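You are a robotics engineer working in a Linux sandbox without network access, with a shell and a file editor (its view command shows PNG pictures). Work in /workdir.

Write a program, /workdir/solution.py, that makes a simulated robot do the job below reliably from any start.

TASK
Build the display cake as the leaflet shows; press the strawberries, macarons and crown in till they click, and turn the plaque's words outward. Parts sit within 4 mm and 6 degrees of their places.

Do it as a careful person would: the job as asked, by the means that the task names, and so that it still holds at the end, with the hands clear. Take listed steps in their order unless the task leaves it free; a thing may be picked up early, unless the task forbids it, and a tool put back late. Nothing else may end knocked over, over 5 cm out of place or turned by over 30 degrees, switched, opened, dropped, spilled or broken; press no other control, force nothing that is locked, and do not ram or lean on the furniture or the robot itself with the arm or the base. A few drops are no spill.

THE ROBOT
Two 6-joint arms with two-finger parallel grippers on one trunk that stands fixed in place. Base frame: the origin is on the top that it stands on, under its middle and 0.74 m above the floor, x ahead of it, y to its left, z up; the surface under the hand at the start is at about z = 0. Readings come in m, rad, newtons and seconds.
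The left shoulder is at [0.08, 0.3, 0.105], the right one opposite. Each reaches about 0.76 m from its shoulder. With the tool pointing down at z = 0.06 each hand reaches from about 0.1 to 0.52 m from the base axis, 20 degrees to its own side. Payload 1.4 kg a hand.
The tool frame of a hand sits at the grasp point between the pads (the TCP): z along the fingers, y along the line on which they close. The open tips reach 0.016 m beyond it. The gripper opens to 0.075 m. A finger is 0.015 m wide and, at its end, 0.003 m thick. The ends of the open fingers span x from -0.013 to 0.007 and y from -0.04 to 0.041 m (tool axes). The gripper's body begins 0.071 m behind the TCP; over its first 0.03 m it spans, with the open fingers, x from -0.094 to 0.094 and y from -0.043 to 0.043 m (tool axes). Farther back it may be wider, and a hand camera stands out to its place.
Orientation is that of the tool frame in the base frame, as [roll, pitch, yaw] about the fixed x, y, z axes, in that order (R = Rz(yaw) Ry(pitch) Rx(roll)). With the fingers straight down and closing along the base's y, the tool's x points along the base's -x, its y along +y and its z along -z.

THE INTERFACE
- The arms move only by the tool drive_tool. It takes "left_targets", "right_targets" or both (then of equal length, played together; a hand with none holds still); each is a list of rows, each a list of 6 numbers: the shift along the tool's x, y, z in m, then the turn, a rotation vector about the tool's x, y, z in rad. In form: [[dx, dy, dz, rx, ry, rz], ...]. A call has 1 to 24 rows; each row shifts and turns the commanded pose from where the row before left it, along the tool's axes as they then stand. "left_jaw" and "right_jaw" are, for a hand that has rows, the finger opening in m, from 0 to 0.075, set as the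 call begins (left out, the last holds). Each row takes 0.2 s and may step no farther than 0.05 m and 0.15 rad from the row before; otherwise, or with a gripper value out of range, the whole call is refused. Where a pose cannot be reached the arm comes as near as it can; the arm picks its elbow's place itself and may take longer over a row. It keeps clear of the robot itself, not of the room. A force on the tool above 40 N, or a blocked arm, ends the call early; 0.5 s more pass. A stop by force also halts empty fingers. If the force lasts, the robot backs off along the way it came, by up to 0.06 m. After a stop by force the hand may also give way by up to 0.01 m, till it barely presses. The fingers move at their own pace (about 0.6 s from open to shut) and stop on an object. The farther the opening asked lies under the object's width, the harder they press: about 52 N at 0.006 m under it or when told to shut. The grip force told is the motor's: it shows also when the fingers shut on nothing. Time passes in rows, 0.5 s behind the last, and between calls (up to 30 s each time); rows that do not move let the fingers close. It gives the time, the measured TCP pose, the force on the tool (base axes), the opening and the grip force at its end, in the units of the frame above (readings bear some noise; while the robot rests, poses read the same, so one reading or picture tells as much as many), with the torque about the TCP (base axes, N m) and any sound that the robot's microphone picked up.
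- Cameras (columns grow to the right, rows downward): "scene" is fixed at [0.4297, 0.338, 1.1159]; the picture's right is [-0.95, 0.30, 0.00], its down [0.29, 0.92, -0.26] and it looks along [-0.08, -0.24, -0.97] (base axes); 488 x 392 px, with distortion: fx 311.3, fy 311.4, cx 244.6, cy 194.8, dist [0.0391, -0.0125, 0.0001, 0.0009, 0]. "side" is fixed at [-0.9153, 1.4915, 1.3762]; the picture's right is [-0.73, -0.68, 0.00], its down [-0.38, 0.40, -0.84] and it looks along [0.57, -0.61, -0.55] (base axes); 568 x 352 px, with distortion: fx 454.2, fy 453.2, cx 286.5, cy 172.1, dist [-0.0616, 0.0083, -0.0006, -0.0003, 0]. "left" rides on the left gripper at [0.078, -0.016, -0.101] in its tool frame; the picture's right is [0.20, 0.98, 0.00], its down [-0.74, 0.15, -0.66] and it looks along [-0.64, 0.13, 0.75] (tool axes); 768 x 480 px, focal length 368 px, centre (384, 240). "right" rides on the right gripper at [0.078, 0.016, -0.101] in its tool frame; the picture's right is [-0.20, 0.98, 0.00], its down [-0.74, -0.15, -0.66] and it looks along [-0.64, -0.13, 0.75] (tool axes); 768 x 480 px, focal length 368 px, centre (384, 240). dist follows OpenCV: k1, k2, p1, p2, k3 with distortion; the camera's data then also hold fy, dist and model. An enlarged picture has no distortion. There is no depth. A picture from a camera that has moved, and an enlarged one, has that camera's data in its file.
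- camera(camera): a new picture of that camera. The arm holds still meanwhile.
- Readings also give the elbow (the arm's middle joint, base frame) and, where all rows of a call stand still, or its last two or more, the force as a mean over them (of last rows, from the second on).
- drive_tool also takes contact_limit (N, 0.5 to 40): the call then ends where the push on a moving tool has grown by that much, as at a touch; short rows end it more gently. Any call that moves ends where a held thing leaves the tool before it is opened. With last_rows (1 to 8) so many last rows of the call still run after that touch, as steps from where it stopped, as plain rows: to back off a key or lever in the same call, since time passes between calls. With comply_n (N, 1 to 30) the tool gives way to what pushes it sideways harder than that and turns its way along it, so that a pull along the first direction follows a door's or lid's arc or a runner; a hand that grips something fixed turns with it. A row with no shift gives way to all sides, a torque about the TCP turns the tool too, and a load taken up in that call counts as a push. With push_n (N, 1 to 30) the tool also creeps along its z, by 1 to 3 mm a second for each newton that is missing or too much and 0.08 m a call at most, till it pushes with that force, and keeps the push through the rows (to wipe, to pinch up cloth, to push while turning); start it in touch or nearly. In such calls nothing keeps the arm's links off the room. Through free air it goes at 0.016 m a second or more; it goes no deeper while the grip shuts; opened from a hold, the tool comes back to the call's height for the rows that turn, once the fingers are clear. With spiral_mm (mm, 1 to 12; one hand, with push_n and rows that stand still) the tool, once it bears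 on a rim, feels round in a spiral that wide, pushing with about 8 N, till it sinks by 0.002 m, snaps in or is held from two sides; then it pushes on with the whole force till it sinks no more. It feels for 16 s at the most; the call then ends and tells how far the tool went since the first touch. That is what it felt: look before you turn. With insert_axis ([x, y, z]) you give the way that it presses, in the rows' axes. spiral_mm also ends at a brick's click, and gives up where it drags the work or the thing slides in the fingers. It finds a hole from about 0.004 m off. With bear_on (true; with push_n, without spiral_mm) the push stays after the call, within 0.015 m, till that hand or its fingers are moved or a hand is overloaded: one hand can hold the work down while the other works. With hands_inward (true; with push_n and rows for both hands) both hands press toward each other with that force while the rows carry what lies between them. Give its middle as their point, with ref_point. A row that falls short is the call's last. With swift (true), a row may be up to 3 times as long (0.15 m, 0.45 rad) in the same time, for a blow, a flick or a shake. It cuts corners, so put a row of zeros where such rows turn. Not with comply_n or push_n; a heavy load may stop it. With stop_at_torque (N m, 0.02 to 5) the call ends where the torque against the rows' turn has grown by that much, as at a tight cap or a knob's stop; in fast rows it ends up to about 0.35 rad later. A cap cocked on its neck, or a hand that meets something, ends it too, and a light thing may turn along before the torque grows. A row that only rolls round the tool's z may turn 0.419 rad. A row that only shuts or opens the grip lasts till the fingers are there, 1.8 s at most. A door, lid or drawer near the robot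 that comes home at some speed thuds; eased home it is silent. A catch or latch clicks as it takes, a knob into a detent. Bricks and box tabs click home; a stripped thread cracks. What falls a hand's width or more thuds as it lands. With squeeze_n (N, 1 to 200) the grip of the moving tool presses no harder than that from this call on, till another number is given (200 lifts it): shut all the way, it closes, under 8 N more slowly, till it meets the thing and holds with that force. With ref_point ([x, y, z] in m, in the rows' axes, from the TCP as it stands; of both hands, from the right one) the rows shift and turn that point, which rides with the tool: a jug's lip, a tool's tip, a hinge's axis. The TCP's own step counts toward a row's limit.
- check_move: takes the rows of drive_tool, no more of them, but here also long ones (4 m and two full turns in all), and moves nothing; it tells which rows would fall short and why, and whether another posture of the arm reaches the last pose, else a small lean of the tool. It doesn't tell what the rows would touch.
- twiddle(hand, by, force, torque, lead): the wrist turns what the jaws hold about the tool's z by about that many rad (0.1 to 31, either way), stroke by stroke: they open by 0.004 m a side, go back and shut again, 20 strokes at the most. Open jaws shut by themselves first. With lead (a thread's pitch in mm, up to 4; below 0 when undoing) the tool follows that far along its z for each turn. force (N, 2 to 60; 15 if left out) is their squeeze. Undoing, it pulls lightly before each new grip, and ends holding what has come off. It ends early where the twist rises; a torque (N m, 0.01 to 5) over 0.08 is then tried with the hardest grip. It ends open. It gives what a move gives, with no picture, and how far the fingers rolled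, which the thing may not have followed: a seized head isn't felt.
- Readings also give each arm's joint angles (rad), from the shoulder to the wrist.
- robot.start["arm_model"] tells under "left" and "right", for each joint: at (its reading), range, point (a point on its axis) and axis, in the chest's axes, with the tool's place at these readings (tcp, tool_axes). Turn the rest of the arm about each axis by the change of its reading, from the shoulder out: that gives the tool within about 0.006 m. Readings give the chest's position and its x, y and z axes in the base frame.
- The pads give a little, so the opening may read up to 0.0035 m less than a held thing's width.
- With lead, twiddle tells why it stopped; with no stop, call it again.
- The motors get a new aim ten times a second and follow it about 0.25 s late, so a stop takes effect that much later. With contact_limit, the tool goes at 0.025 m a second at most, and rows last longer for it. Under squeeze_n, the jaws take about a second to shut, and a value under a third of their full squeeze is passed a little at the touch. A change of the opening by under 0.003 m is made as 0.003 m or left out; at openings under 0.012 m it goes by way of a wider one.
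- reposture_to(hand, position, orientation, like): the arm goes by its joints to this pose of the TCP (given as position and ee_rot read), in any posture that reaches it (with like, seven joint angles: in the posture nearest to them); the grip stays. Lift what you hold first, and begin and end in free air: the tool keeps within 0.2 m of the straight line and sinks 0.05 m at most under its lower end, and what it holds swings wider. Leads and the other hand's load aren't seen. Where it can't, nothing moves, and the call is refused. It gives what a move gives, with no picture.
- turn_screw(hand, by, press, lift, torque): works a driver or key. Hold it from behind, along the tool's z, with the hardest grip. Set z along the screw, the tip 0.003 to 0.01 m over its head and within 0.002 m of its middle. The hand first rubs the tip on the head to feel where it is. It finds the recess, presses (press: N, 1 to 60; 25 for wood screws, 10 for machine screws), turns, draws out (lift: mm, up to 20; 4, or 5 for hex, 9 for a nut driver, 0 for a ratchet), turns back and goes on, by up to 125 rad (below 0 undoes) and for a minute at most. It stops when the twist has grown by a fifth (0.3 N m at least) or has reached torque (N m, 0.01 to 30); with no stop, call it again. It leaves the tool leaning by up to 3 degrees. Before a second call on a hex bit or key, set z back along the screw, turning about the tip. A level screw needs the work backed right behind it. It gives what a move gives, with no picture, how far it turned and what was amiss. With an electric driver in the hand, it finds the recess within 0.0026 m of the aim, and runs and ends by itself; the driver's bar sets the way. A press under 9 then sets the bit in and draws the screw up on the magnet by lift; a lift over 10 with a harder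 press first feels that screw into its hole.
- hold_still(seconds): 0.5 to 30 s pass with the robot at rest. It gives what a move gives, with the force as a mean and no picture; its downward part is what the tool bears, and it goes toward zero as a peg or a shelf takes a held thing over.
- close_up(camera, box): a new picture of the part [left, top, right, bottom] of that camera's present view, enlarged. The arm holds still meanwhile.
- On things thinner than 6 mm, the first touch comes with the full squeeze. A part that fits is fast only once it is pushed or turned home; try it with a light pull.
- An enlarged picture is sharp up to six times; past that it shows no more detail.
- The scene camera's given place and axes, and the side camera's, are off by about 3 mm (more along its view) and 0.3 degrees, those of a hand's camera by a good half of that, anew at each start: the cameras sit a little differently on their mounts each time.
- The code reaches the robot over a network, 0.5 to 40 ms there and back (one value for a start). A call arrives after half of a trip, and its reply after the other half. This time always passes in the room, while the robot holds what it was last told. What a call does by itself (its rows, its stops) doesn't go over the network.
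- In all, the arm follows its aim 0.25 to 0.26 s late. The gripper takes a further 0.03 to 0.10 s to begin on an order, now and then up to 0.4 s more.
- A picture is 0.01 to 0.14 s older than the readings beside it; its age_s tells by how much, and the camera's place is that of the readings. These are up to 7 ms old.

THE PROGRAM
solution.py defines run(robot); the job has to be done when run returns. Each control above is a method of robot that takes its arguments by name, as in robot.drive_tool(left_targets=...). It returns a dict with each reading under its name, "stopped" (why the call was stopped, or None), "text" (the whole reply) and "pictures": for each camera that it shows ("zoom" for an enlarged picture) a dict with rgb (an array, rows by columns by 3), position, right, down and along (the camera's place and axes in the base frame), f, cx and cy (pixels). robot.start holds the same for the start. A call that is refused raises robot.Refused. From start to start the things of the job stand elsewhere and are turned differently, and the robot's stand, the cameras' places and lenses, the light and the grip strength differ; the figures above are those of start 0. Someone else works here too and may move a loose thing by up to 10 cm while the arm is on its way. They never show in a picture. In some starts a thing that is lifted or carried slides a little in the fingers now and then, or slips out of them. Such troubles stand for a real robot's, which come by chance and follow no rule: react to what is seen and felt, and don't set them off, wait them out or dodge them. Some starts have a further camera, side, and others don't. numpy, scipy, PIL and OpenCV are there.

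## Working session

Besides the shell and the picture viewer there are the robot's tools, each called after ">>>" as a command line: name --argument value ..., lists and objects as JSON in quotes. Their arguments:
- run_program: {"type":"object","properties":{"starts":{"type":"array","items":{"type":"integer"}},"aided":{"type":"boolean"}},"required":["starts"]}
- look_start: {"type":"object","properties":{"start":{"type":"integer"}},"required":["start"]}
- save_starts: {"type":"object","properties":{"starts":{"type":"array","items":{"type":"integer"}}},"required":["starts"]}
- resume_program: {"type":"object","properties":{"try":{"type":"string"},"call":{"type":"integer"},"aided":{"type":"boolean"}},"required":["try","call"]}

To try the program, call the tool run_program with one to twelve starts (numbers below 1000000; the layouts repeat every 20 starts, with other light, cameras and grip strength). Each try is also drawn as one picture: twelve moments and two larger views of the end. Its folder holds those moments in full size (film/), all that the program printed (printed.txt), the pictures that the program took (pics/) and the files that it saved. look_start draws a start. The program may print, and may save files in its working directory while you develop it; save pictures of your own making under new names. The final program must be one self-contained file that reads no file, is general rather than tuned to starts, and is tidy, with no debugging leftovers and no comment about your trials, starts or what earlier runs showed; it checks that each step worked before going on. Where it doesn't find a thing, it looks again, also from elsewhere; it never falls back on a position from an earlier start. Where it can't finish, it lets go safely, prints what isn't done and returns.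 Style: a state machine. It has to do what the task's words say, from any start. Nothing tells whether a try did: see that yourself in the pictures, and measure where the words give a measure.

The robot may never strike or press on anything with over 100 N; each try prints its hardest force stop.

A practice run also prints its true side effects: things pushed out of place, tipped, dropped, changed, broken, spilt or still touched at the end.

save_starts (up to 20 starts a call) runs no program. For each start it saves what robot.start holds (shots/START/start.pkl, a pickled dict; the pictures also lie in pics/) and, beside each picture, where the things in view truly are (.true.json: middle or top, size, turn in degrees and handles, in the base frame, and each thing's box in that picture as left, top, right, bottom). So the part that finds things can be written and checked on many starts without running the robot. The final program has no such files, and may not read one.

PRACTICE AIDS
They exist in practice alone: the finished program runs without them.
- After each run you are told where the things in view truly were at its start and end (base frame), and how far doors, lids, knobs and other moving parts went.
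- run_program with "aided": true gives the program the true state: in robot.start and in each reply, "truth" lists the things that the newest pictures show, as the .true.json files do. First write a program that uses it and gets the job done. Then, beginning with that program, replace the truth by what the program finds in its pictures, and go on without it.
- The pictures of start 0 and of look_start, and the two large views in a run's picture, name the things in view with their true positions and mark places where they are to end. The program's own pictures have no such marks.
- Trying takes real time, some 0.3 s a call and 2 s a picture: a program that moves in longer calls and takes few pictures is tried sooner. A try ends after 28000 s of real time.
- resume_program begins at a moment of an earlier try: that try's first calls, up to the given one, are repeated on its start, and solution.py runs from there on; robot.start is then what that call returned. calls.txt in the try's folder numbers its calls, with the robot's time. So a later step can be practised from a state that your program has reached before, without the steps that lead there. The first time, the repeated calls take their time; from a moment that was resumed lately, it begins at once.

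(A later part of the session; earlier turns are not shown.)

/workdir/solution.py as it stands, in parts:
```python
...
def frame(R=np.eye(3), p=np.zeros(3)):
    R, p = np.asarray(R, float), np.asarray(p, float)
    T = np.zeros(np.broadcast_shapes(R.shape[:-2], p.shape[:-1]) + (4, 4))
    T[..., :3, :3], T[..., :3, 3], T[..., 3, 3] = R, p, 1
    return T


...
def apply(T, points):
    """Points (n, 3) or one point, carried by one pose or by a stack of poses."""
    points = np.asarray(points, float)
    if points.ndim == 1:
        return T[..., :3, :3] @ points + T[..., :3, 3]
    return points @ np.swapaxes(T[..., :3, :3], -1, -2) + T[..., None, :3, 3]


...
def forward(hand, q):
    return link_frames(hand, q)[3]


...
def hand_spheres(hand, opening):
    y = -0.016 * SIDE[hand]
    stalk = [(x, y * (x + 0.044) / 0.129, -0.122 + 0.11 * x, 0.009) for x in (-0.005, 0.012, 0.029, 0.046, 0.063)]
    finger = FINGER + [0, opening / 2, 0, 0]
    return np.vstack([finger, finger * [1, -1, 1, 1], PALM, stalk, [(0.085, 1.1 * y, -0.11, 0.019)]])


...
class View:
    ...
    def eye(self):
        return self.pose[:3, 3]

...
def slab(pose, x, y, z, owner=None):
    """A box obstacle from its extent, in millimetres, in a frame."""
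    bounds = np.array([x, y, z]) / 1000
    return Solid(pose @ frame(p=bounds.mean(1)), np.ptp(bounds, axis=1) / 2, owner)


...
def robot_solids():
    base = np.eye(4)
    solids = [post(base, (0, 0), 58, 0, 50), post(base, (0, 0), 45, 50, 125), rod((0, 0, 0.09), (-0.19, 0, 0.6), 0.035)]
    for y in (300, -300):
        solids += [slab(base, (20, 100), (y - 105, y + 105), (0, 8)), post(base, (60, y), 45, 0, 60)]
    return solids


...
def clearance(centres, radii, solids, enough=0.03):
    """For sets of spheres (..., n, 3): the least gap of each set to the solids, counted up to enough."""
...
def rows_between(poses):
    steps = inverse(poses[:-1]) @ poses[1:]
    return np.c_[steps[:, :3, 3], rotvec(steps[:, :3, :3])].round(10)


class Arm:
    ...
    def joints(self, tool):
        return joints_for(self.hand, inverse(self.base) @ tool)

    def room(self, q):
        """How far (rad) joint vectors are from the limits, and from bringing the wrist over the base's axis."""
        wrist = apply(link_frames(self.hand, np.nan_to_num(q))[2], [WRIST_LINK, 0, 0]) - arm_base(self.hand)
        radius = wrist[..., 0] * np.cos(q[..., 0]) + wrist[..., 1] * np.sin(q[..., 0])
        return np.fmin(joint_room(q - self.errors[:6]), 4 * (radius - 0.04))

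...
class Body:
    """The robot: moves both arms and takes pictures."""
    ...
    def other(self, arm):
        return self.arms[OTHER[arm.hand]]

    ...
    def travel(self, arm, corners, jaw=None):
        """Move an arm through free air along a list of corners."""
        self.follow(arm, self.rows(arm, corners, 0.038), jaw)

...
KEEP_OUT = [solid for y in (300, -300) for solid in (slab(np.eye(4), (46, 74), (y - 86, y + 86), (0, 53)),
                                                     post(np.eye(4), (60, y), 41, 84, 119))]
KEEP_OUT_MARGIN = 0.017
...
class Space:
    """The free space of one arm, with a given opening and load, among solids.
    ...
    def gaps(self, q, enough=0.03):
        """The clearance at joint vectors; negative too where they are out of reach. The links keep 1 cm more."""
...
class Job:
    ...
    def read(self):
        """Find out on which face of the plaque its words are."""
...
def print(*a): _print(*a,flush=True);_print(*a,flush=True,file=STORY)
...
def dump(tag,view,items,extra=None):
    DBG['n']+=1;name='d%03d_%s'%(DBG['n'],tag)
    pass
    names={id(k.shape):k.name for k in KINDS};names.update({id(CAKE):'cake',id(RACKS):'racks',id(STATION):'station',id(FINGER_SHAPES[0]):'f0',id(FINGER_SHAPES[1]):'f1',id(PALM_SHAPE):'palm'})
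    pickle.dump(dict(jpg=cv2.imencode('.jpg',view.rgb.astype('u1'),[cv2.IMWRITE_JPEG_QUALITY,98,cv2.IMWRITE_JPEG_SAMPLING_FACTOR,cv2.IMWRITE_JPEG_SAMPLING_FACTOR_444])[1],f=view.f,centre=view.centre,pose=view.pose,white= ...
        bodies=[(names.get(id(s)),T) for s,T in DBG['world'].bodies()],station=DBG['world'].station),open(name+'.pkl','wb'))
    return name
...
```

```bash
cd /workdir; ls dev runs | tr '\n' ' '; grep -l -i "keep_out\|robot's body" dev/*.py; grep -h "short by" runs/019_start2[49]/log.txt | cut -c1-260
```

```text
dev: armdata.pkl base0.py bot.py cakefits.pkl collect1.py collect2.py debug.py e20.py e21.py e22.py e23.py e24.py e25.py e26.py e27.py e28.py e29.py e30.py e31.py ed.py exp1.py exp2.py k0.py lib.py mk.sh mont.py pixels.pkl pos.py scenefix.pkl show.py skip.py stations.pkl sum.py t1.py t10.py t11.py t12.py t13.py t14.py t15.py t16.py t17.py t18.py t19.py t2.py t20.py t21.py t22.py t23.py t24.py t25.py t26.py t27.py t28.py t29.py t3.py t30.py t31.py t32.py t33.py t34.py t35.py t36.py t37.py t38.py t39.py t4.py t40.py t41.py t42.py t43.py t44.py t45.py t46.py t47.py t48.py t49.py t5.py t50.py t51.py t52.py t53.py t54.py t55.py t56.py t6.py t7.py t8.py t9.py worlds.pkl x_fric.py x_self.py x_self2.py  runs: 002_start8 003_start8 004_start8 005_start0 005_start1 005_start2 005_start3 005_start4 005_start5 005_start6 005_start7 005_start8 005_start9 006_start10 006_start11 006_start12 006_start13 006_start14 006_start15 006_start16 006_start17 006_start18 006_start19 007_start0 007_start4 007_start8 008_start8 009_start12 009_start18 010_start0 011_start0 012_start0 013_start0 013_start11 013_start15 013_start6 014_start0 015_start0 015_start1 015_start11 015_start9 016_start4 017_start1 017_start4 017_start8 017_start9 018_start1 018_start4 018_start9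 019_start23 019_start24 019_start28 019_start29 dev/e20.py
dev/e24.py
dev/x_self2.py
left hand would fall short: row 21, 22 (row 21: the arm would meet the robot's body; short by 0.011 m and 0.07 rad; no clear posture reaches the last pose from here)
left hand would fall short: row 13, 14 (row 13: the arm would meet the robot's body; short by 0.008 m and 0.017 rad; no clear posture reaches the last pose from here)
left hand would fall short: row 24 (row 24: the arm would meet the robot's body; short by 0.003 m and 0.035 rad; no clear posture reaches the last pose from here; it does with the tool turned by [-0.192, 0.157, 0.087] rad about the base axes)
left hand would fall short: row 1 (row 1: the arm would meet the robot's body; short by 0.006 m and 0.052 rad; no clear posture reaches the last pose from here; it does with the tool turned by [-0.175, 0.14, 0.122] rad about the base axes)
left hand would fall short: row 24 (row 24: the arm would meet the robot's body; short by 0.004 m and 0.035 rad; no clear posture reaches the last pose from here; it does with the tool turned by [-0.209, 0.157, -0.017] rad about the base axes)
left hand would fall short: row 24 (row 24: the arm would meet the robot's body; short by 0.005 m and 0.017 rad; no clear posture reaches the last pose from here; it does with the tool turned by [-0.244, -0.035, 0.105] rad about the base axes)
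left hand would fall short: row 1 (row 1: the arm would meet the robot's body; short by 0.012 m and 0.017 rad; no clear posture reaches the last pose from here; it does with the tool turned by [-0.349, 0.314, 0.244] rad about the base axes)
left hand would fall short: row 24 (row 24: the arm would meet the robot's body; short by 0.005 m and 0.017 rad; no clear posture reaches the last pose from here; it does with the tool turned by [-0.471, -0.052, 0.209] rad about the base axes)
left hand would fall short: row 24 (row 24: the arm would meet the robot's body; short by 0.005 m and 0.035 rad; no clear posture reaches the last pose from here; it does with the tool turned by [-0.209, 0.157, -0.017] rad about the base axes)
left hand would fall short: row 3, 4 (row 3: the arm would meet the robot's body; short by 0.002 m and 0.122 rad; no clear posture reaches the last pose from here; it does with the tool turned by [-0.052, 0.227, -0.105] rad about the base axes)
right hand would fall short: row 1, 2, 3, 4, 5, 6, 7 (row 1: the arm would meet the other arm; short by 0.005 m and 0.017 rad; no clear posture reaches the last pose from here; it does with the tool turned by [0.122, -0.227, -0.052] rad about the base axes)
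```

```bash
cd /workdir; cat dev/x_self2.py; ls runs/016_start4; grep -l "016_start4" dev/*.py; cat $(grep -l "016_start4" dev/*.py | tail -1); grep -B9 -A3 "other arm" runs/019_start29/log.txt | cut -c1-330
```

```text
import pickle,re
def run(robot):
    global KEEP_OUT
    body=Body(robot);L,R=body.arms['left'],body.arms['right'];rng=np.random.default_rng(0);out=[]
    solids=robot_solids();K=KEEP_OUT;KEEP_OUT=[]
    safe=np.array([0,-0.1,1.3,0.6,0,0.])
    for a in (L,R): body.travel(a,[safe],0.043)
    def probe(arm,count):
        n=0
        for t in range(60):
            a=rng.uniform(-1.5,1.5,4000);r=rng.uniform(0.065,0.15,4000)
            T=frame(Rotation.from_quat(rng.normal(size=(4000,4))).as_matrix(),np.c_[0.06+r*np.cos(a),0.3+r*np.sin(a),0*a+0.02])
            sp=Space(arm,solids+[slab(np.eye(4),(-900,900),(-900,900),(-100,0))],arm.width,None,body.other(arm))
            q=arm.joints(T);ok=sp.gaps(q)>0.002;T,q,a=T[ok],q[ok],a[ok];h=hand_spheres(arm.hand,arm.width)
            k=clearance(apply(T,h[:,:3]),h[:,3],K);ok=(k<0.002)&(k>-0.022)
            for P,goal,an in list(zip(T[ok],q[ok],a[ok]))[:20]:
                line=arm.joints(np.array([shifted(P,s*np.array([np.cos(an),np.sin(an),0.3])) for s in np.r_[0.07,np.linspace(0.034,0,18)]]))
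                if arm.room(line).min()<0.03: continue
                path=np.vstack([np.linspace(arm.command,line[0],7)[:-1],line])
                if clearance(apply(forward(arm.hand,path[:8]),h[:,:3]),h[:,3],K).min()<0.003: continue
                r=robot.check_move(**{arm.hand+'_targets':rows_between(forward(arm.hand,path)).tolist()})
                out.append((arm.hand,path,body.other(arm).read.copy(),arm.width,body.other(arm).width,r['text']));n+=1
                if n>=count: break
            if n>=count: break
        print(n,r.keys(),out[-1][-1][:400])
    probe(L,350)
    body.travel(L,[np.array([1.5,-0.3,1.7,0.9,0,0])])
    probe(R,200)
    pickle.dump(out,open('self.pkl','wb'))
    print(set(re.sub(r'[\d.]+','N',o[-1])[:150] for o in out if 'short by' not in o[-1]))
calls.txt
film
film.png
pics
printed.txt
self.pkl
solution.py
dev/t48.py
exec(open('dev/lib.py').read())
import re
B=[];OK=[]
for f in('014_start0','016_start4'):
  for hand,path,oq,w,ow,text in pickle.load(open('runs/%s/self.pkl'%f,'rb')):
    m=re.search(r'\(row (\d+): ([^;]*); short by ([\d.]+) m',text)
    if m and 'body' in m.group(2): B.append((hand,path[int(m.group(1))],w,oq,f));OK.append((hand,path[int(m.group(1))-1],w,oq,f))
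    elif not m: OK.append((hand,path[-1],w,oq,f))
def prep(L):
    C=[];Rr=[];Y=[]
    for hand,q,w,oq,f in L:
        h=hand_spheres(hand,w);c=apply(forward(hand,q),h[:,:3]);s=np.sign(c[0,1]);own=s==SIDE[hand]
        C.append((c-[0.06,0.3*s,0])*1000);Rr.append(h[:,3]*1000);Y.append(q[0] if own else oq[0])
    C=np.array(C);keep=np.hypot(C[:,0,0],C[:,0,1])<200
    return C[keep],np.array(Rr)[keep],np.array(Y)[keep],np.array([l[4][2]=='6' for l in L])[keep]
b,o=prep(B),prep(OK);print(len(b[0]),b[3].sum(),len(o[0]))
def sd(d): return np.linalg.norm(np.maximum(d,0),axis=-1)+np.minimum(d.max(-1),0)
def G(x,D):
    C,R,Y,_=D
    g1=sd(np.stack([np.abs(C[...,0])-x[0],np.abs(C[...,1])-x[1],C[...,2]-x[2]],-1))-x[3]
    g2=sd(np.stack([np.hypot(C[...,0],C[...,1])-x[4],np.maximum(x[5]-C[...,2],C[...,2]-x[6])],-1))-x[3]
    return (np.minimum(g1,g2)-R).min(1)
def res(x): return np.r_[np.maximum(G(x,b),0),np.maximum(-G(x,o),0),0.02*(x-x0)]
x0=np.array([36,100,60,8,50,60,140.]);r=least_squares(res,x0,loss='soft_l1',f_scale=2,diff_step=0.02);x=r.x;print(x.round(1))
for xx in (x,np.array([46,111,74,0,68,0,158])):
  for k in(0,1): print('fail',np.percentile(G(xx,b)[b[3]==k],[10,50,80,90,97,100]).round(1),'ok',np.percentile(G(xx,o)[o[3]==k],[0,3,10,20,50]).round(1))
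import matplotlib;matplotlib.use('Agg');import matplotlib.pyplot as plt
plt.figure(figsize=(8,10))
for D,col in((o,'g'),(b,'r')):
    C=D[0][D[3]];R=D[1][D[3]];d=sd(np.stack([np.abs(C[...,0])-36,np.abs(C[...,1])-100,C[...,2]-60],-1))-R;P=C[np.arange(len(C)),d.argmin(1)];plt.plot(P[:,0]-R[np.arange(len(C)),d.argmin(1)],P[:,1],col+'.')
plt.axis('equal');plt.savefig('view/a.png',dpi=60)
check_move {'left_targets': 5}
every row is in reach
drive_tool {'left_targets': 5}
t: 1078.1 | left_position: [0.1973, -0.0088, 0.0946] | left_force: [-0.4, -1.1, -1.6] | left_moment: [-0.04, -0.04, 0.05] | left_grip_width: 0.0202 | left_finger_force: 0.0 | right_position: [0.1173, -0.6211, 0.3035] | right_force: [0.7, -1.4, 2.7] | right_moment: [0.02, 0.0, -0.01] | right_grip_width: 0.0221 | right_finger_forc
check_move {'right_targets': 24}
every row is in reach
drive_tool {'right_targets': 24, 'right_jaw': 0.075}
t: 1109.5 | left_position: [0.1887, 0.0147, 0.0954] | left_force: [-2.0, 3.8, -1.6] | left_moment: [-0.62, -0.42, -0.37] | left_grip_width: 0.0202 | left_finger_force: 0.1 | right_position: [0.283, -0.1193, 0.1518] | right_force: [3.8, -6.4, 6.1] | right_moment: [0.52, 0.57, 0.72] | right_grip_width: 0.0745 | right_finger_force:
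check_move {'right_targets': 7}
right hand would fall short: row 1, 2, 3, 4, 5, 6, 7 (row 1: the arm would meet the other arm; short by 0.005 m and 0.017 rad; no clear posture reaches the last pose from here; it does with the tool turned by [0.122, -0.227, -0.052] rad about the base axes)
check_move {'left_targets': 24}
every row is in reach
drive_tool {'left_targets': 24}
```

```bash
cd /workdir; cat > dev/x_self3.py <<'EOF'

import pickle,re
def run(robot):
    global KEEP_OUT
    body=Body(robot);L,R=body.arms['left'],body.arms['right'];rng=np.random.default_rng(0);out=[]
    solids=robot_solids();K=KEEP_OUT;KEEP_OUT=[]
    body.travel(L,[np.array([0.6,0.3,1.8,0.9,0,0.])],0.043)
    arm=L;n=0
    while n<700:
        a=rng.uniform(0,1.4,4000);r=rng.uniform(0.075,0.135,4000)
        T=frame(Rotation.from_quat(rng.normal(size=(4000,4))).as_matrix(),np.c_[0.06+r*np.cos(a),0.3+r*np.sin(a),rng.uniform(0.015,0.075,4000)])
        sp=Space(arm,solids+[slab(np.eye(4),(-900,900),(-900,900),(-100,0))],arm.width,None,body.other(arm))
        q=arm.joints(T);ok=(sp.gaps(q)>0.0)&(arm.room(q)>0.03);T,q,a=T[ok],q[ok],a[ok];h=hand_spheres(arm.hand,arm.width)
        k=clearance(apply(T,h[:,:3]),h[:,3]+KEEP_OUT_MARGIN,K);ok=(k<0.02)&(k>-0.008)
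        for P,goal in list(zip(T[ok],q[ok]))[:50]:
            path=np.linspace(arm.command,goal,7)
            r=robot.check_move(**{arm.hand+'_targets':rows_between(forward(arm.hand,path)).tolist()})
            out.append((arm.hand,path,body.other(arm).read.copy(),arm.width,body.other(arm).width,r['text']));n+=1
    pickle.dump(out,open('self.pkl','wb'))
    print(sum('short by' in o[-1] for o in out),len(out))
EOF
cat src/*.py dev/x_self3.py > solution.py; grep calib runs/019_start24/story.txt runs/017_start4/story.txt | cut -c1-220
```

```text
runs/019_start24/story.txt:[  92] calib left True [  6.  -8. -10. -60.   1.   7. -18.  -2.   1.   2.   1.   2.   2.  -1.  -1.   1.  -0.] [0.4 0.2 0.2 0.6 0.2 0.3] [259. 247. 226.]
runs/019_start24/story.txt:[ 159] calib right True [-11.   8.  -8.  61.  56. -14.  17.  -4.  -4.  -8. -15.   1.  -0.   2.   0.   1.   0.] [1.  0.4 0.4 0.6 0.8 0.9] [244. 213. 185.]
runs/017_start4/story.txt:[  90] calib left True [  2.  -8. -12. -57.   1.   5. -12.   4.  -0.   2.  -0.  -2.  -0.   1.   3.  -2.   0.] [0.3 0.4 0.3 0.5 0.3 0.2] [238. 215. 186.]
runs/017_start4/story.txt:[ 146] calib right True [-19.   6.  -6.  58.  57. -16.  17.   2.  -5.  -7. -13.  -1.   2.   3.   0.  -1.  -1.] [0.6 0.4 0.5 0.1 0.5 0.4] [204. 201. 188.]
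```

>>> run_program --starts '[4]' --aided true

```text
start 4: the program ran to its end; ended at 4 s after 702 calls; force stops 0; side effects: none; picture: runs/020_start4/film.png
truly, at the start (base frame, m): display cake middle [0.326, 0.118, 0.039], turned -85.0 degrees; cake pillar middle [0.427, -0.278, 0.046], turned 85.0 degrees; cake pillar middle [0.375, -0.258, 0.046], turned 57.0 degrees; cake pillar middle [0.484, -0.16, 0.046], turned 1.0 degrees; cake pillar middle [0.37, -0.323, 0.036], turned 17.0 degrees; upper tier middle [0.347, -0.115, 0.051], turned 122.0 degrees; model candle middle [0.378, -0.227, 0.039], turned -85.0 degrees; model candle middle [0.343, -0.278, 0.039], turned -85.0 degrees; greeting plaque middle [0.215, 0.449, 0.03], turned -85.0 degrees; model strawberry middle [0.188, 0.469, 0.023], turned -18.0 degrees; model macaron middle [0.413, 0.516, 0.025], turned -108.0 degrees; model strawberry middle [0.27, 0.465, 0.023], turned 16.0 degrees; model macaron middle [0.348, 0.438, 0.025], turned -178.0 degrees; model strawberry middle [0.25, 0.569, 0.014], turned 111.0 degrees; model macaron middle [0.397, 0.383, 0.027], turned -85.0 degrees; model strawberry middle [0.12, 0.371, 0.013], turned -82.0 degrees
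truly, at the end (base frame, m): display cake middle [0.326, 0.118, 0.039], turned -85.0 degrees; cake pillar middle [0.427, -0.278, 0.046], turned 85.0 degrees; cake pillar middle [0.375, -0.258, 0.046], turned 57.0 degrees; cake pillar middle [0.484, -0.16, 0.046], turned 1.0 degrees; cake pillar middle [0.37, -0.323, 0.036], turned 17.0 degrees; upper tier middle [0.347, -0.115, 0.051], turned 122.0 degrees; model candle middle [0.378, -0.227, 0.039], turned -85.0 degrees; model candle middle [0.343, -0.278, 0.039], turned -85.0 degrees; greeting plaque middle [0.215, 0.449, 0.03], turned -85.0 degrees; model strawberry middle [0.188, 0.469, 0.023], turned -18.0 degrees; model macaron middle [0.413, 0.516, 0.025], turned -108.0 degrees; model strawberry middle [0.27, 0.465, 0.023], turned 16.0 degrees; model macaron middle [0.348, 0.438, 0.025], turned -178.0 degrees; model strawberry middle [0.25, 0.569, 0.014], turned 111.0 degrees; model macaron middle [0.397, 0.383, 0.027], turned -85.0 degrees; model strawberry middle [0.12, 0.371, 0.013], turned -82.0 degrees
291 700
```

```bash
cd /workdir && wc -l src/*.py && cat dev/mk.sh && cat src/a_geometry.py src/b_shapes.py
```

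```text
   220 src/a_geometry.py
   220 src/b_shapes.py
   496 src/c_vision.py
   268 src/d_world.py
   350 src/e_arms.py
   413 src/f_planning.py
   339 src/g_looking.py
   372 src/h_job.py
  2678 total
#!/bin/sh
cd /workdir; cat src/*.py dev/debug.py "$@" > solution.py; python3 -m py_compile solution.py
import contextlib
import enum
import functools
import itertools

import cv2
import numpy as np
from scipy import ndimage
from scipy.optimize import least_squares
from scipy.sparse.csgraph import dijkstra
from scipy.spatial import ConvexHull
from scipy.spatial.distance import cdist
from scipy.spatial.transform import Rotation

# ---------------------------------------------------------------- geometry

UP = np.array([0.0, 0.0, 1.0])
HANDS = ("left", "right")
SIDE = {"left": 1.0, "right": -1.0}
OTHER = {"left": "right", "right": "left"}


def rot(axis, angle):
    """Rotation matrices about a coordinate axis; angle may be an array."""
    angle = np.asarray(angle, float)
    i, j = (axis + 1) % 3, (axis + 2) % 3
    R = np.zeros(angle.shape + (3, 3))
    R[..., axis, axis] = 1
    R[..., i, i] = R[..., j, j] = np.cos(angle)
    R[..., j, i] = np.sin(angle)
    R[..., i, j] = -np.sin(angle)
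    return R


def frame(R=np.eye(3), p=np.zeros(3)):
    R, p = np.asarray(R, float), np.asarray(p, float)
    T = np.zeros(np.broadcast_shapes(R.shape[:-2], p.shape[:-1]) + (4, 4))
    T[..., :3, :3], T[..., :3, 3], T[..., 3, 3] = R, p, 1
    return T


def inverse(T):
    Rt = np.swapaxes(T[..., :3, :3], -1, -2)
    return frame(Rt, -(Rt @ T[..., :3, 3:])[..., 0])


def apply(T, points):
    """Points (n, 3) or one point, carried by one pose or by a stack of poses."""
    points = np.asarray(points, float)
    if points.ndim == 1:
        return T[..., :3, :3] @ points + T[..., :3, 3]
    return points @ np.swapaxes(T[..., :3, :3], -1, -2) + T[..., None, :3, 3]


def shifted(T, step):
    """Poses moved by a step given in base axes."""
    T = T.copy()
    T[..., :3, 3] += step
    return T


def unit(v):
    v = np.asarray(v, float)
    return v / np.maximum(np.linalg.norm(v, axis=-1, keepdims=True), 1e-12)


def turn(rotvec):
    return Rotation.from_rotvec(np.array(rotvec, float)).as_matrix()


def rotvec(R):
    return Rotation.from_matrix(R).as_rotvec()


def angle_between(a, b):
    return np.arccos(np.clip(np.sum(unit(a) * unit(b), axis=-1), -1, 1))


def swing(a, b):
    """The smallest rotation that takes direction a to direction b."""
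    axis = np.cross(a, b)
    if np.linalg.norm(axis) < 1e-9:
        axis = np.cross(a, [0.6, 0.8, 0.01])
    return turn(unit(axis) * angle_between(a, b))


def axis_frame(position, axis):
    return frame(swing(UP, axis), position)


def nudged(T, x):
    """A pose shifted by x[:3] and turned about its own origin by x[3:], both in outer axes."""
    return frame(turn(x[3:6]) @ T[:3, :3], T[:3, 3] + x[:3])


def difference(A, B):
    """The six numbers that nudge pose B onto pose A."""
    return np.r_[A[:3, 3] - B[:3, 3], rotvec(A[:3, :3] @ B[:3, :3].T)]


def yaw_of(T):
    return np.arctan2(T[1, 0], T[0, 0])


def ring(radius, count, start=0.0, z=0.0):
    a = start + 2 * np.pi * np.arange(count) / count
    return np.c_[radius * np.cos(a), radius * np.sin(a), np.full(count, z)]


def around(point, radius):
    return point + radius * unit(list(itertools.product((-1, 0, 1), repeat=3)))


# ---------------------------------------------------------------- kinematics
# Joint vectors are (yaw, shoulder, elbow, wrist pitch, wrist yaw, roll), alike for both arms.

UPPER_ARM, FOREARM, WRIST_LINK = 0.264, np.array([0.245, 0.0, 0.06]), 0.074
WRIST_IN_TOOL = np.array([-0.044, 0.0, -0.1663])
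TOOL_AT_ZERO = np.array([[0.0, 0, 1], [0, 1, 0], [-1, 0, 0]])
JOINT_LOW = np.array([-2.2, -1.535, 0.035, -1.535, -1.535, -2.059])
JOINT_HIGH = np.array([2.2, 2.059, 3.054, 1.535, 1.535, 2.059])


def arm_base(hand):
    return np.array([0.06, 0.3 * SIDE[hand], 0.105])


def link_frames(hand, q):
    """Frames of the upper arm, the forearm, the wrist link and the tool."""
    q = np.asarray(q, float)
    yaw = rot(2, q[..., 0])
    upper = frame(yaw @ rot(1, q[..., 1]), arm_base(hand) + yaw @ [0.02, 0, 0])
    fore = frame(yaw @ rot(1, q[..., 1] + q[..., 2] - np.pi / 2), apply(upper, [0, 0, UPPER_ARM]))
    wrist = frame(fore[..., :3, :3] @ rot(1, q[..., 3]), apply(fore, FOREARM))
    R = wrist[..., :3, :3] @ rot(2, q[..., 4]) @ rot(0, q[..., 5]) @ TOOL_AT_ZERO
    return upper, fore, wrist, frame(R, apply(wrist, [WRIST_LINK, 0, 0]) - R @ WRIST_IN_TOOL)


def forward(hand, q):
    return link_frames(hand, q)[3]


def joints_for(hand, T):
    """Joint vectors for tool poses; NaN where the pose is out of reach."""
    R = T[..., :3, :3]
    w = T[..., :3, 3] + R @ WRIST_IN_TOOL - arm_base(hand)
    yaw = np.arctan2(w[..., 1], w[..., 0])
    M = rot(2, -yaw) @ R @ TOOL_AT_ZERO.T
    pitch = np.arctan2(-M[..., 2, 0], M[..., 0, 0])
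    r = np.hypot(w[..., 0], w[..., 1]) - 0.02 - WRIST_LINK * np.cos(pitch)
    z = w[..., 2] + WRIST_LINK * np.sin(pitch)
    chord = np.linalg.norm(FOREARM)
    c = (r * r + z * z - UPPER_ARM ** 2 - chord ** 2) / (2 * UPPER_ARM * chord)
    bend = np.arccos(np.where(np.abs(c) < 1, c, np.nan))
    shoulder = np.arctan2(r, z) - np.arctan2(chord * np.sin(bend), UPPER_ARM + chord * np.cos(bend))
    elbow = bend + np.arctan2(FOREARM[2], FOREARM[0])
    return np.stack([yaw, shoulder, elbow, pitch - shoulder - elbow + np.pi / 2,
                     np.arcsin(np.clip(M[..., 1, 0], -1, 1)), np.arctan2(-M[..., 1, 2], M[..., 1, 1])], -1)


def joint_room(q):
    """The least distance (rad) from a joint's end, a stretched elbow or the wrist's singularity."""
    room = np.minimum(q - JOINT_LOW, JOINT_HIGH - q)
    room[..., 2] = np.minimum(room[..., 2], q[..., 2] - 0.5)
    room[..., 4] -= 0.2
    return np.nan_to_num(room.min(-1), nan=-1.0)


def read_joints(reply, hand):
    j, s = reply[hand + "_joint angles"], SIDE[hand]
    return np.array([-s * j[0], j[1], j[3], j[4], s * (j[5] - np.pi / 2), -s * j[6]])


def read_tool(reply, hand):
    return frame(Rotation.from_euler("xyz", reply[hand + "_ee_rot"]).as_matrix(), reply[hand + "_position"])


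# ---------------------------------------------------------------- the robot's shape, as spheres

# Along the finger: z, least x, most x, thickness.
FINGER_OUTLINE = np.array([[15.5, -5, 7, 3], [0, -17, 7, 5], [-10, -25, 7, 7], [-20, -34, 7, 11], [-30, -44, 7, 15],
                           [-40, -56, 7, 20], [-50, -76, 8, 25], [-56, -95, 8, 28], [-71, -95, 8, 28]]) / 1000


def finger_spheres():
    """Spheres (x, y, z, radius) filling one finger whose pad is the plane y = 0."""
    spheres = []
    for z in np.array([14, 11, 7.5, 3.5, -1, -6, -12, -19, -27, -36, -46, -60]) / 1000:
        low, high, thick = (np.interp(-z, -FINGER_OUTLINE[:, 0], FINGER_OUTLINE[:, k]) for k in (1, 2, 3))
        r = thick / 2
        count = int(np.clip(np.ceil((high - low - thick) / max(1.3 * thick, 0.005)) + 1, 3, 5))
        spheres += [(x, r, z, r * 1.1) for x in np.linspace(low + r, high - r, count)]
    return np.array(spheres)


FINGER = finger_spheres()
PALM = np.array([(x, y, -0.078, 0.016) for x in (-0.081, -0.056, -0.031, -0.005) for y in (-0.03, 0, 0.03)]
                + [(-0.044, 0, z, 0.033) for z in (-0.103, -0.135, -0.166)] + [(-0.078, 0, -0.098, 0.02)])


def hand_spheres(hand, opening):
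    y = -0.016 * SIDE[hand]
    stalk = [(x, y * (x + 0.044) / 0.129, -0.122 + 0.11 * x, 0.009) for x in (-0.005, 0.012, 0.029, 0.046, 0.063)]
    finger = FINGER + [0, opening / 2, 0, 0]
    return np.vstack([finger, finger * [1, -1, 1, 1], PALM, stalk, [(0.085, 1.1 * y, -0.11, 0.019)]])


LINK_SPHERES = (np.array([(0, 0, z, r) for z, r in ((0.09, 0.04), (0.15, 0.04), (0.21, 0.045), (0.264, 0.052))]),
                np.array([(x, 0, 0.06, r) for x, r in ((0.02, 0.048), (0.08, 0.04), (0.135, 0.036), (0.19, 0.036),
                                                      (0.245, 0.042))]),
                np.array([(0.03, 0, 0.035, 0.035), (0.074, 0, 0.05, 0.042)]))


def arm_spheres(hand, q, opening, load=None):
    """Centres (..., n, 3) and radii of the hand, its load and, last, the links."""
    frames = link_frames(hand, q)
    carried = hand_spheres(hand, opening) if load is None else np.vstack([hand_spheres(hand, opening), load])
    groups = [(frames[3], carried)] + list(zip(frames, LINK_SPHERES))
    return (np.concatenate([apply(T, s[:, :3]) for T, s in groups], -2),
            np.concatenate([s[:, 3] for _, s in groups]))


# ---------------------------------------------------------------- shapes of the things
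# A shape is a list of convex pieces, each of one colour. Dimensions are in millimetres here.

COLOURS = WHITE, RED, GREEN, BLUE, PINK, BROWN, GOLD, SPONGE, PLYWOOD, TABLE, DARK, UNKNOWN = range(12)


class Shape:
    """Convex pieces, with what is needed to cast rays at them and to trace their outlines."""

    def __init__(self, pieces, spacing=0.0015):
        self.pieces, edges = [], []
        for index, (points, colour) in enumerate(pieces):
            points = np.asarray(points, float) / 1000
            hull = ConvexHull(points)
            planes = hull.equations[np.unique(hull.equations.round(6), axis=0, return_index=True)[1]]
            centre = points.mean(0)
            self.pieces.append((points, planes, centre, np.linalg.norm(points - centre, axis=1).max(), colour))
            face, corner = np.nonzero(hull.neighbors > np.arange(len(hull.simplices))[:, None])
            n1, n2 = hull.equations[face, :3], hull.equations[hull.neighbors[face, corner], :3]
            a, b = (points[hull.simplices[face, (corner + k) % 3]] for k in (1, 2))
            for i in np.nonzero(np.sum(n1 * n2, 1) < 1 - 1e-7)[0]:
                count = int(np.ceil(np.linalg.norm(b[i] - a[i]) / spacing))
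                step = (b[i] - a[i]) / count
                edges += [np.r_[a[i] + (k + 0.5) * step, step, n1[i], n2[i], index] for k in range(count)]
        edges = np.array(edges)
        self.edge_at, self.edge_step, self.edge_n1, self.edge_n2 = (edges[:, k:k + 3] for k in (0, 3, 6, 9))
        self.edge_piece = edges[:, 12].astype(int)
        self.edge_sharp = np.sum(self.edge_n1 * self.edge_n2, 1) < 0.68
        self.colours = np.array([piece[4] for piece in self.pieces])
        self.piece_centres = np.array([piece[2] for piece in self.pieces])
        self.points = np.vstack([piece[0] for piece in self.pieces])
        self.centre = (self.points.min(0) + self.points.max(0)) / 2
        self.radius = np.linalg.norm(self.points - self.centre, axis=1).max()

    def cast(self, origin, directions):
        """For unit rays in the shape's frame: the distance to the first piece met, and its index."""
        nearest, which = np.full(len(directions), np.inf), np.full(len(directions), -1)
        for index, (_, planes, centre, radius, _) in enumerate(self.pieces):
            offset = centre - origin
            rays = np.nonzero((directions @ offset) ** 2 > offset @ offset - radius ** 2)[0]
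            if not len(rays):
                continue
            slope = directions[rays] @ planes[:, :3].T
            t = -(planes[:, :3] @ origin + planes[:, 3]) / np.where(np.abs(slope) < 1e-9, 1e-9, slope)
            enter, leave = np.where(slope < 0, t, -np.inf).max(1), np.where(slope >= 0, t, np.inf).min(1)
            hit = (enter < leave) & (enter > 0) & (enter < nearest[rays])
            nearest[rays[hit]], which[rays[hit]] = enter[hit], index
        return nearest, which


def lathe(profile, sides=24, at=(0, 0)):
    """Corner points of a solid of revolution, from (radius, z) pairs."""
    grow = np.pi / sides / np.sin(np.pi / sides)
    return np.vstack([ring(r * grow, sides, 0, z) for r, z in profile]) + [at[0], at[1], 0]


def drum(radius, low, high, sides=24, at=(0, 0)):
    return lathe([(radius, low), (radius, high)], sides, at)


def prism(radius, sides, start, low, high, at=(0, 0)):
    return np.vstack([ring(radius, sides, start, z) for z in (low, high)]) + [at[0], at[1], 0]


def block(x, y, z):
    return np.array([(a, b, c) for a in x for b in y for c in z], float)


def rosette(radius, low, high, colour, at=(0, 0)):
    return [(prism(radius, 4, start, low, high, at), colour) for start in (0, np.pi / 4)]


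def hole(radius, z, at=(0, 0)):
    return drum(radius, z - 0.5, z + 0.02, 16, at), DARK


def layers(radius, z):
    """A round cake: sponge, cream, jam, cream, sponge and icing, between the heights z."""
    pieces = [(drum(radius - 0.8, z[k], z[k + 1], 56), colour) for k, colour in enumerate((SPONGE, WHITE, RED, WHITE, SPONGE))]
    return pieces + [(lathe([(radius, z[5]), (radius, z[6] - 1.5), (radius - 1.5, z[6])], 56), WHITE)]


CAKE_TOP, ROSETTE_TOP, SOCKET_TOP, HOLDER_TOP, HOLDER_X = 66.0, 78.0, 76.0, 17.0, -142.2
CHOCOLATE_ROSETTES, CREAM_ROSETTES, GOLD_SOCKETS = ring(77, 4), ring(77, 4, np.pi / 4), ring(36, 4, np.pi / 4)


def cake_shape():
    """The cake's frame stands on the table under its middle, with x pointing away from the plaque's holder."""
    pieces = [(block((-160, 110), (-120, 120), (0, 8)), GOLD),
              (block((HOLDER_X - 8, HOLDER_X + 8), (-32.8, 32.8), (8, HOLDER_TOP)), WHITE)]
    pieces += layers(100, (8, 24.5, 30, 32, 37.5, 54.5, CAKE_TOP))
    for at in CHOCOLATE_ROSETTES:
        pieces += rosette(14.2, CAKE_TOP, ROSETTE_TOP, BROWN, at)
    for at in CREAM_ROSETTES:
        pieces += rosette(14.2, CAKE_TOP, ROSETTE_TOP, WHITE, at)
    for at in GOLD_SOCKETS:
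        pieces.append((drum(10.5, CAKE_TOP, SOCKET_TOP, 24, at), GOLD))
    return Shape(pieces, 0.003)


CAKE = cake_shape()


# The station's frame lies on the table between the two parts boards, with x towards the leaflet.
BOARD_TOP, RACK_TOP, PLAQUE_RACK = 10.0, 20.0, (-105, 340)
BOARDS = [block((-166, 114), (160 * s, 420 * s), (0, BOARD_TOP)) for s in (1, -1)]
LEAFLET = np.vstack([block((x, x + 2), (99, 521), (z,)) for x, z in ((138, 1), (287, 266))])
CANDLE_BOSSES = [(-140, -395.5), (-100, -348.5), (-45, -395.5), (-5, -348.5)]
BOSSES = ([((68.5, 194 + 64 * k), 9, 20) for k in range(4)] + [((-11.5, 197 + 62 * k), 9, 20) for k in range(4)]
          + [((-106, 220), 9, 20)] + [((78.5, -197 - 62 * k), 11, 19) for k in range(4)]
          + [(at, 10, 22) for at in CANDLE_BOSSES])  # place, radius, top
STATION = Shape([(block((-400, 333), (-528, 528), (-20, 0)), TABLE), (LEAFLET, WHITE)] + [(b, PLYWOOD) for b in BOARDS], 0.03)


def racks_shape():
    pieces = [piece for at, radius, top in BOSSES
              for piece in ((drum(radius, BOARD_TOP, top, 16, at), PLYWOOD), hole(radius - 4.5, top, at))]
    x, y = PLAQUE_RACK
    return Shape(pieces + [(block((x + 4 * s, x + 8 * s), (y - 20, y + 20), (BOARD_TOP, RACK_TOP)), PLYWOOD) for s in (1, -1)], 0.01)


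RACKS = racks_shape()

TIER_TOP, KNOB_TOP, PINK_TOP, PINK_ROSETTES = 52.5, 81.0, 64.5, ring(36, 4, np.pi / 4)


def tier_pieces():
    pieces = [(drum(8, 0, 9, 12, at), GOLD) for at in GOLD_SOCKETS] + [(drum(56, 9, 12, 48), GOLD)]
    pieces += layers(50.3, (12, 23, 26.5, 28.5, 32, 43, TIER_TOP))
    pieces += rosette(13.9, TIER_TOP, KNOB_TOP, WHITE) + [hole(3.2, KNOB_TOP)]
    return pieces + [(drum(8.1, TIER_TOP, PINK_TOP, 12, at), PINK) for at in PINK_ROSETTES]


def peg(radius, length):
    return lathe([(0.65 * radius, -length), (radius, 0.4 * radius - length), (radius, 0)], 16), WHITE


def pillar_pieces():
    lower = [peg(5, 8), (drum(9, 0, 4), WHITE)]
    return lower + [(drum(7.4, 4, 51, 16), WHITE)] + [(p * [1, 1, -1] + [0, 0, 55], c) for p, c in lower]


def macaron_pieces():
    shell = lathe([(12.3, 0), (18, 3), (19, 8)], 32)
    return [peg(3, 9), (shell, GREEN), (drum(17, 8, 13, 32), WHITE), (shell * [1, 1, -1] + [0, 0, 21], GREEN)]


def crown_pieces():
    corners = [(16.2, 0, 23.2), (16.2, 0, 14.5), (15.4, -1, 13.3), (15.4, 1, 13.3)] + [(12.6, side, 10.5) for side in (-1, 0, 1)]
    spike = np.vstack([ring(r - wall, 1, side * np.pi / 8, z) for wall in (0, 0.8) for r, side, z in corners])
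    return [peg(3, 9), (drum(12.6, 0, 10.5), GOLD)] + [(spike @ R, GOLD) for R in rot(2, np.arange(8) * np.pi / 4)]


def plaque_pieces():
    halves = [3, 28, 20] - 0.7 * (1 - np.eye(3))
    return [(np.vstack([block((-x, x), (-y, y), (20 - z, 20 + z)) for x, y, z in halves]), BROWN)]


class Kind:
    """A sort of part. Its frame has z along its axis and the origin on the face that it is seated on.

    drums: (radius, low, high) of the cylinders that enclose it.
    grips: (z, width, turn about its axis in degrees) of the ways in which the fingers may pinch it.
    rests: the tilts, in degrees, at which it can lie or stand by itself.
    entry: how deep it goes into its seat. period: the turn that leaves it fitting its seat, 0 for any.
    spins: the turns about its axis, in degrees, that tell apart how a part that fits in any turn can look.
    """

    def __init__(self, name, pieces, colour, drums, grips, rests, entry, count=4, period=0.0, spins=(0,), reversible=False,
                 clicks=False):
        self.name, self.shape, self.colour, self.count = name, Shape(pieces), colour, count
        self.drums, self.rests, self.entry = np.array(drums) / 1000, np.radians(rests), entry / 1000
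        self.grips = np.array(grips) * [0.001, 0.001, np.pi / 180]
        self.period, self.spins, self.reversible, self.clicks = period, frame(rot(2, np.radians(spins))), reversible, clicks
        self.low, self.high = self.shape.points[:, 2].min(), self.shape.points[:, 2].max()


STRAWBERRY = Kind("strawberry", [peg(3, 9), (lathe([(9, 0), (13.5, 3), (15, 10), (13.8, 18), (9.7, 27.6), (4, 34)], 32), RED)],
                  RED, [(3, -9, 0), (15, 0, 18), (13, 18, 26), (9, 26, 34)], [(10, 30, 0)], (0, 90, 106), 9, clicks=True)
MACARON = Kind("macaron", macaron_pieces(), GREEN, [(3, -9, 0), (19, 0, 21)], [(10.5, 38, 0)], (0, 38, 90, 157, 180), 9,
               clicks=True)
PILLAR = Kind("pillar", pillar_pieces(), WHITE, [(5, -8, 63), (7.5, 0, 55), (9, 0, 4), (9, 51, 55)],
              [(24, 15, 0), (32, 15, 0), (53, 18, 0)], (0, 88), 8, reversible=True)
TIER = Kind("tier", tier_pieces(), PINK, [(56, 0, 12), (50, 12, TIER_TOP), (13.5, TIER_TOP, KNOB_TOP)],
            [(70, 27, 22.5), (70, 27, 67.5)], (0,), 8, count=1, period=np.pi / 2)
CROWN = Kind("crown", crown_pieces(), GOLD, [(3, -9, 0), (13, 0, 11), (15.5, 11, 23)], [(14, 31, 0)], (0, 48, 87, 180), 9,
             count=1, spins=(0, 15, 30), clicks=True)
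CANDLE = Kind("candle", [(lathe([(2.8, 0), (4, 1.8), (4, 54), (2, 57)], 24), BLUE), (drum(0.6, 57, 62, 6), WHITE)],
              BLUE, [(4, 0, 58)], [(12, 8, 0), (32, 8, 0), (40, 8, 0), (48, 8, 0)], (0, 90), 12)
PLAQUE = Kind("plaque", plaque_pieces(), BROWN, [(28, 0, 40)],
              [(28, 6, 90), (28, 6, 270), (28, 56, 0), (28, 56, 180)], (0, 90), 9, count=1, period=np.pi)
KINDS = (STRAWBERRY, MACARON, PILLAR, TIER, CROWN, CANDLE, PLAQUE)

# The seats in the cake's frame, in the order of the leaflet's steps. The plaque's words are on its -x face.
TIER_FOOT = SOCKET_TOP + 55
SEATS = ([(STRAWBERRY, x, y, ROSETTE_TOP) for x, y, _ in CREAM_ROSETTES]
         + [(MACARON, x, y, ROSETTE_TOP) for x, y, _ in CHOCOLATE_ROSETTES]
         + [(PILLAR, x, y, SOCKET_TOP) for x, y, _ in GOLD_SOCKETS]
         + [(TIER, 0, 0, TIER_FOOT), (CROWN, 0, 0, TIER_FOOT + KNOB_TOP)]
         + [(CANDLE, x, y, TIER_FOOT + PINK_TOP - 12) for x, y, _ in PINK_ROSETTES]
         + [(PLAQUE, HOLDER_X, 0, 8)])


def finger_shape():
    pieces = []
    for rows in (FINGER_OUTLINE[:4], FINGER_OUTLINE[3:6], FINGER_OUTLINE[5:7], FINGER_OUTLINE[6:]):
        pieces.append((np.vstack([block((low, high), (0, thick), (z,)) for z, low, high, thick in rows * 1000]), DARK))
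    return pieces


FINGER_SHAPES = (Shape(finger_shape(), 0.003), Shape([(p * [1, -1, 1], c) for p, c in finger_shape()], 0.003))
PALM_SHAPE = Shape([(block((-95, 9), (-66, 66), (-90, -64)), DARK), (drum(30, -200, -90, 12, (-44, 0)), DARK)], 0.02)


def hand_bodies(tool, opening):
    """The hand as (shape, pose) pairs."""
    return [(shape, tool @ frame(p=[0, sign * (opening / 2 + 0.0015), 0])) for shape, sign in zip(FINGER_SHAPES, (1, -1))] + [
        (PALM_SHAPE, tool)]
```

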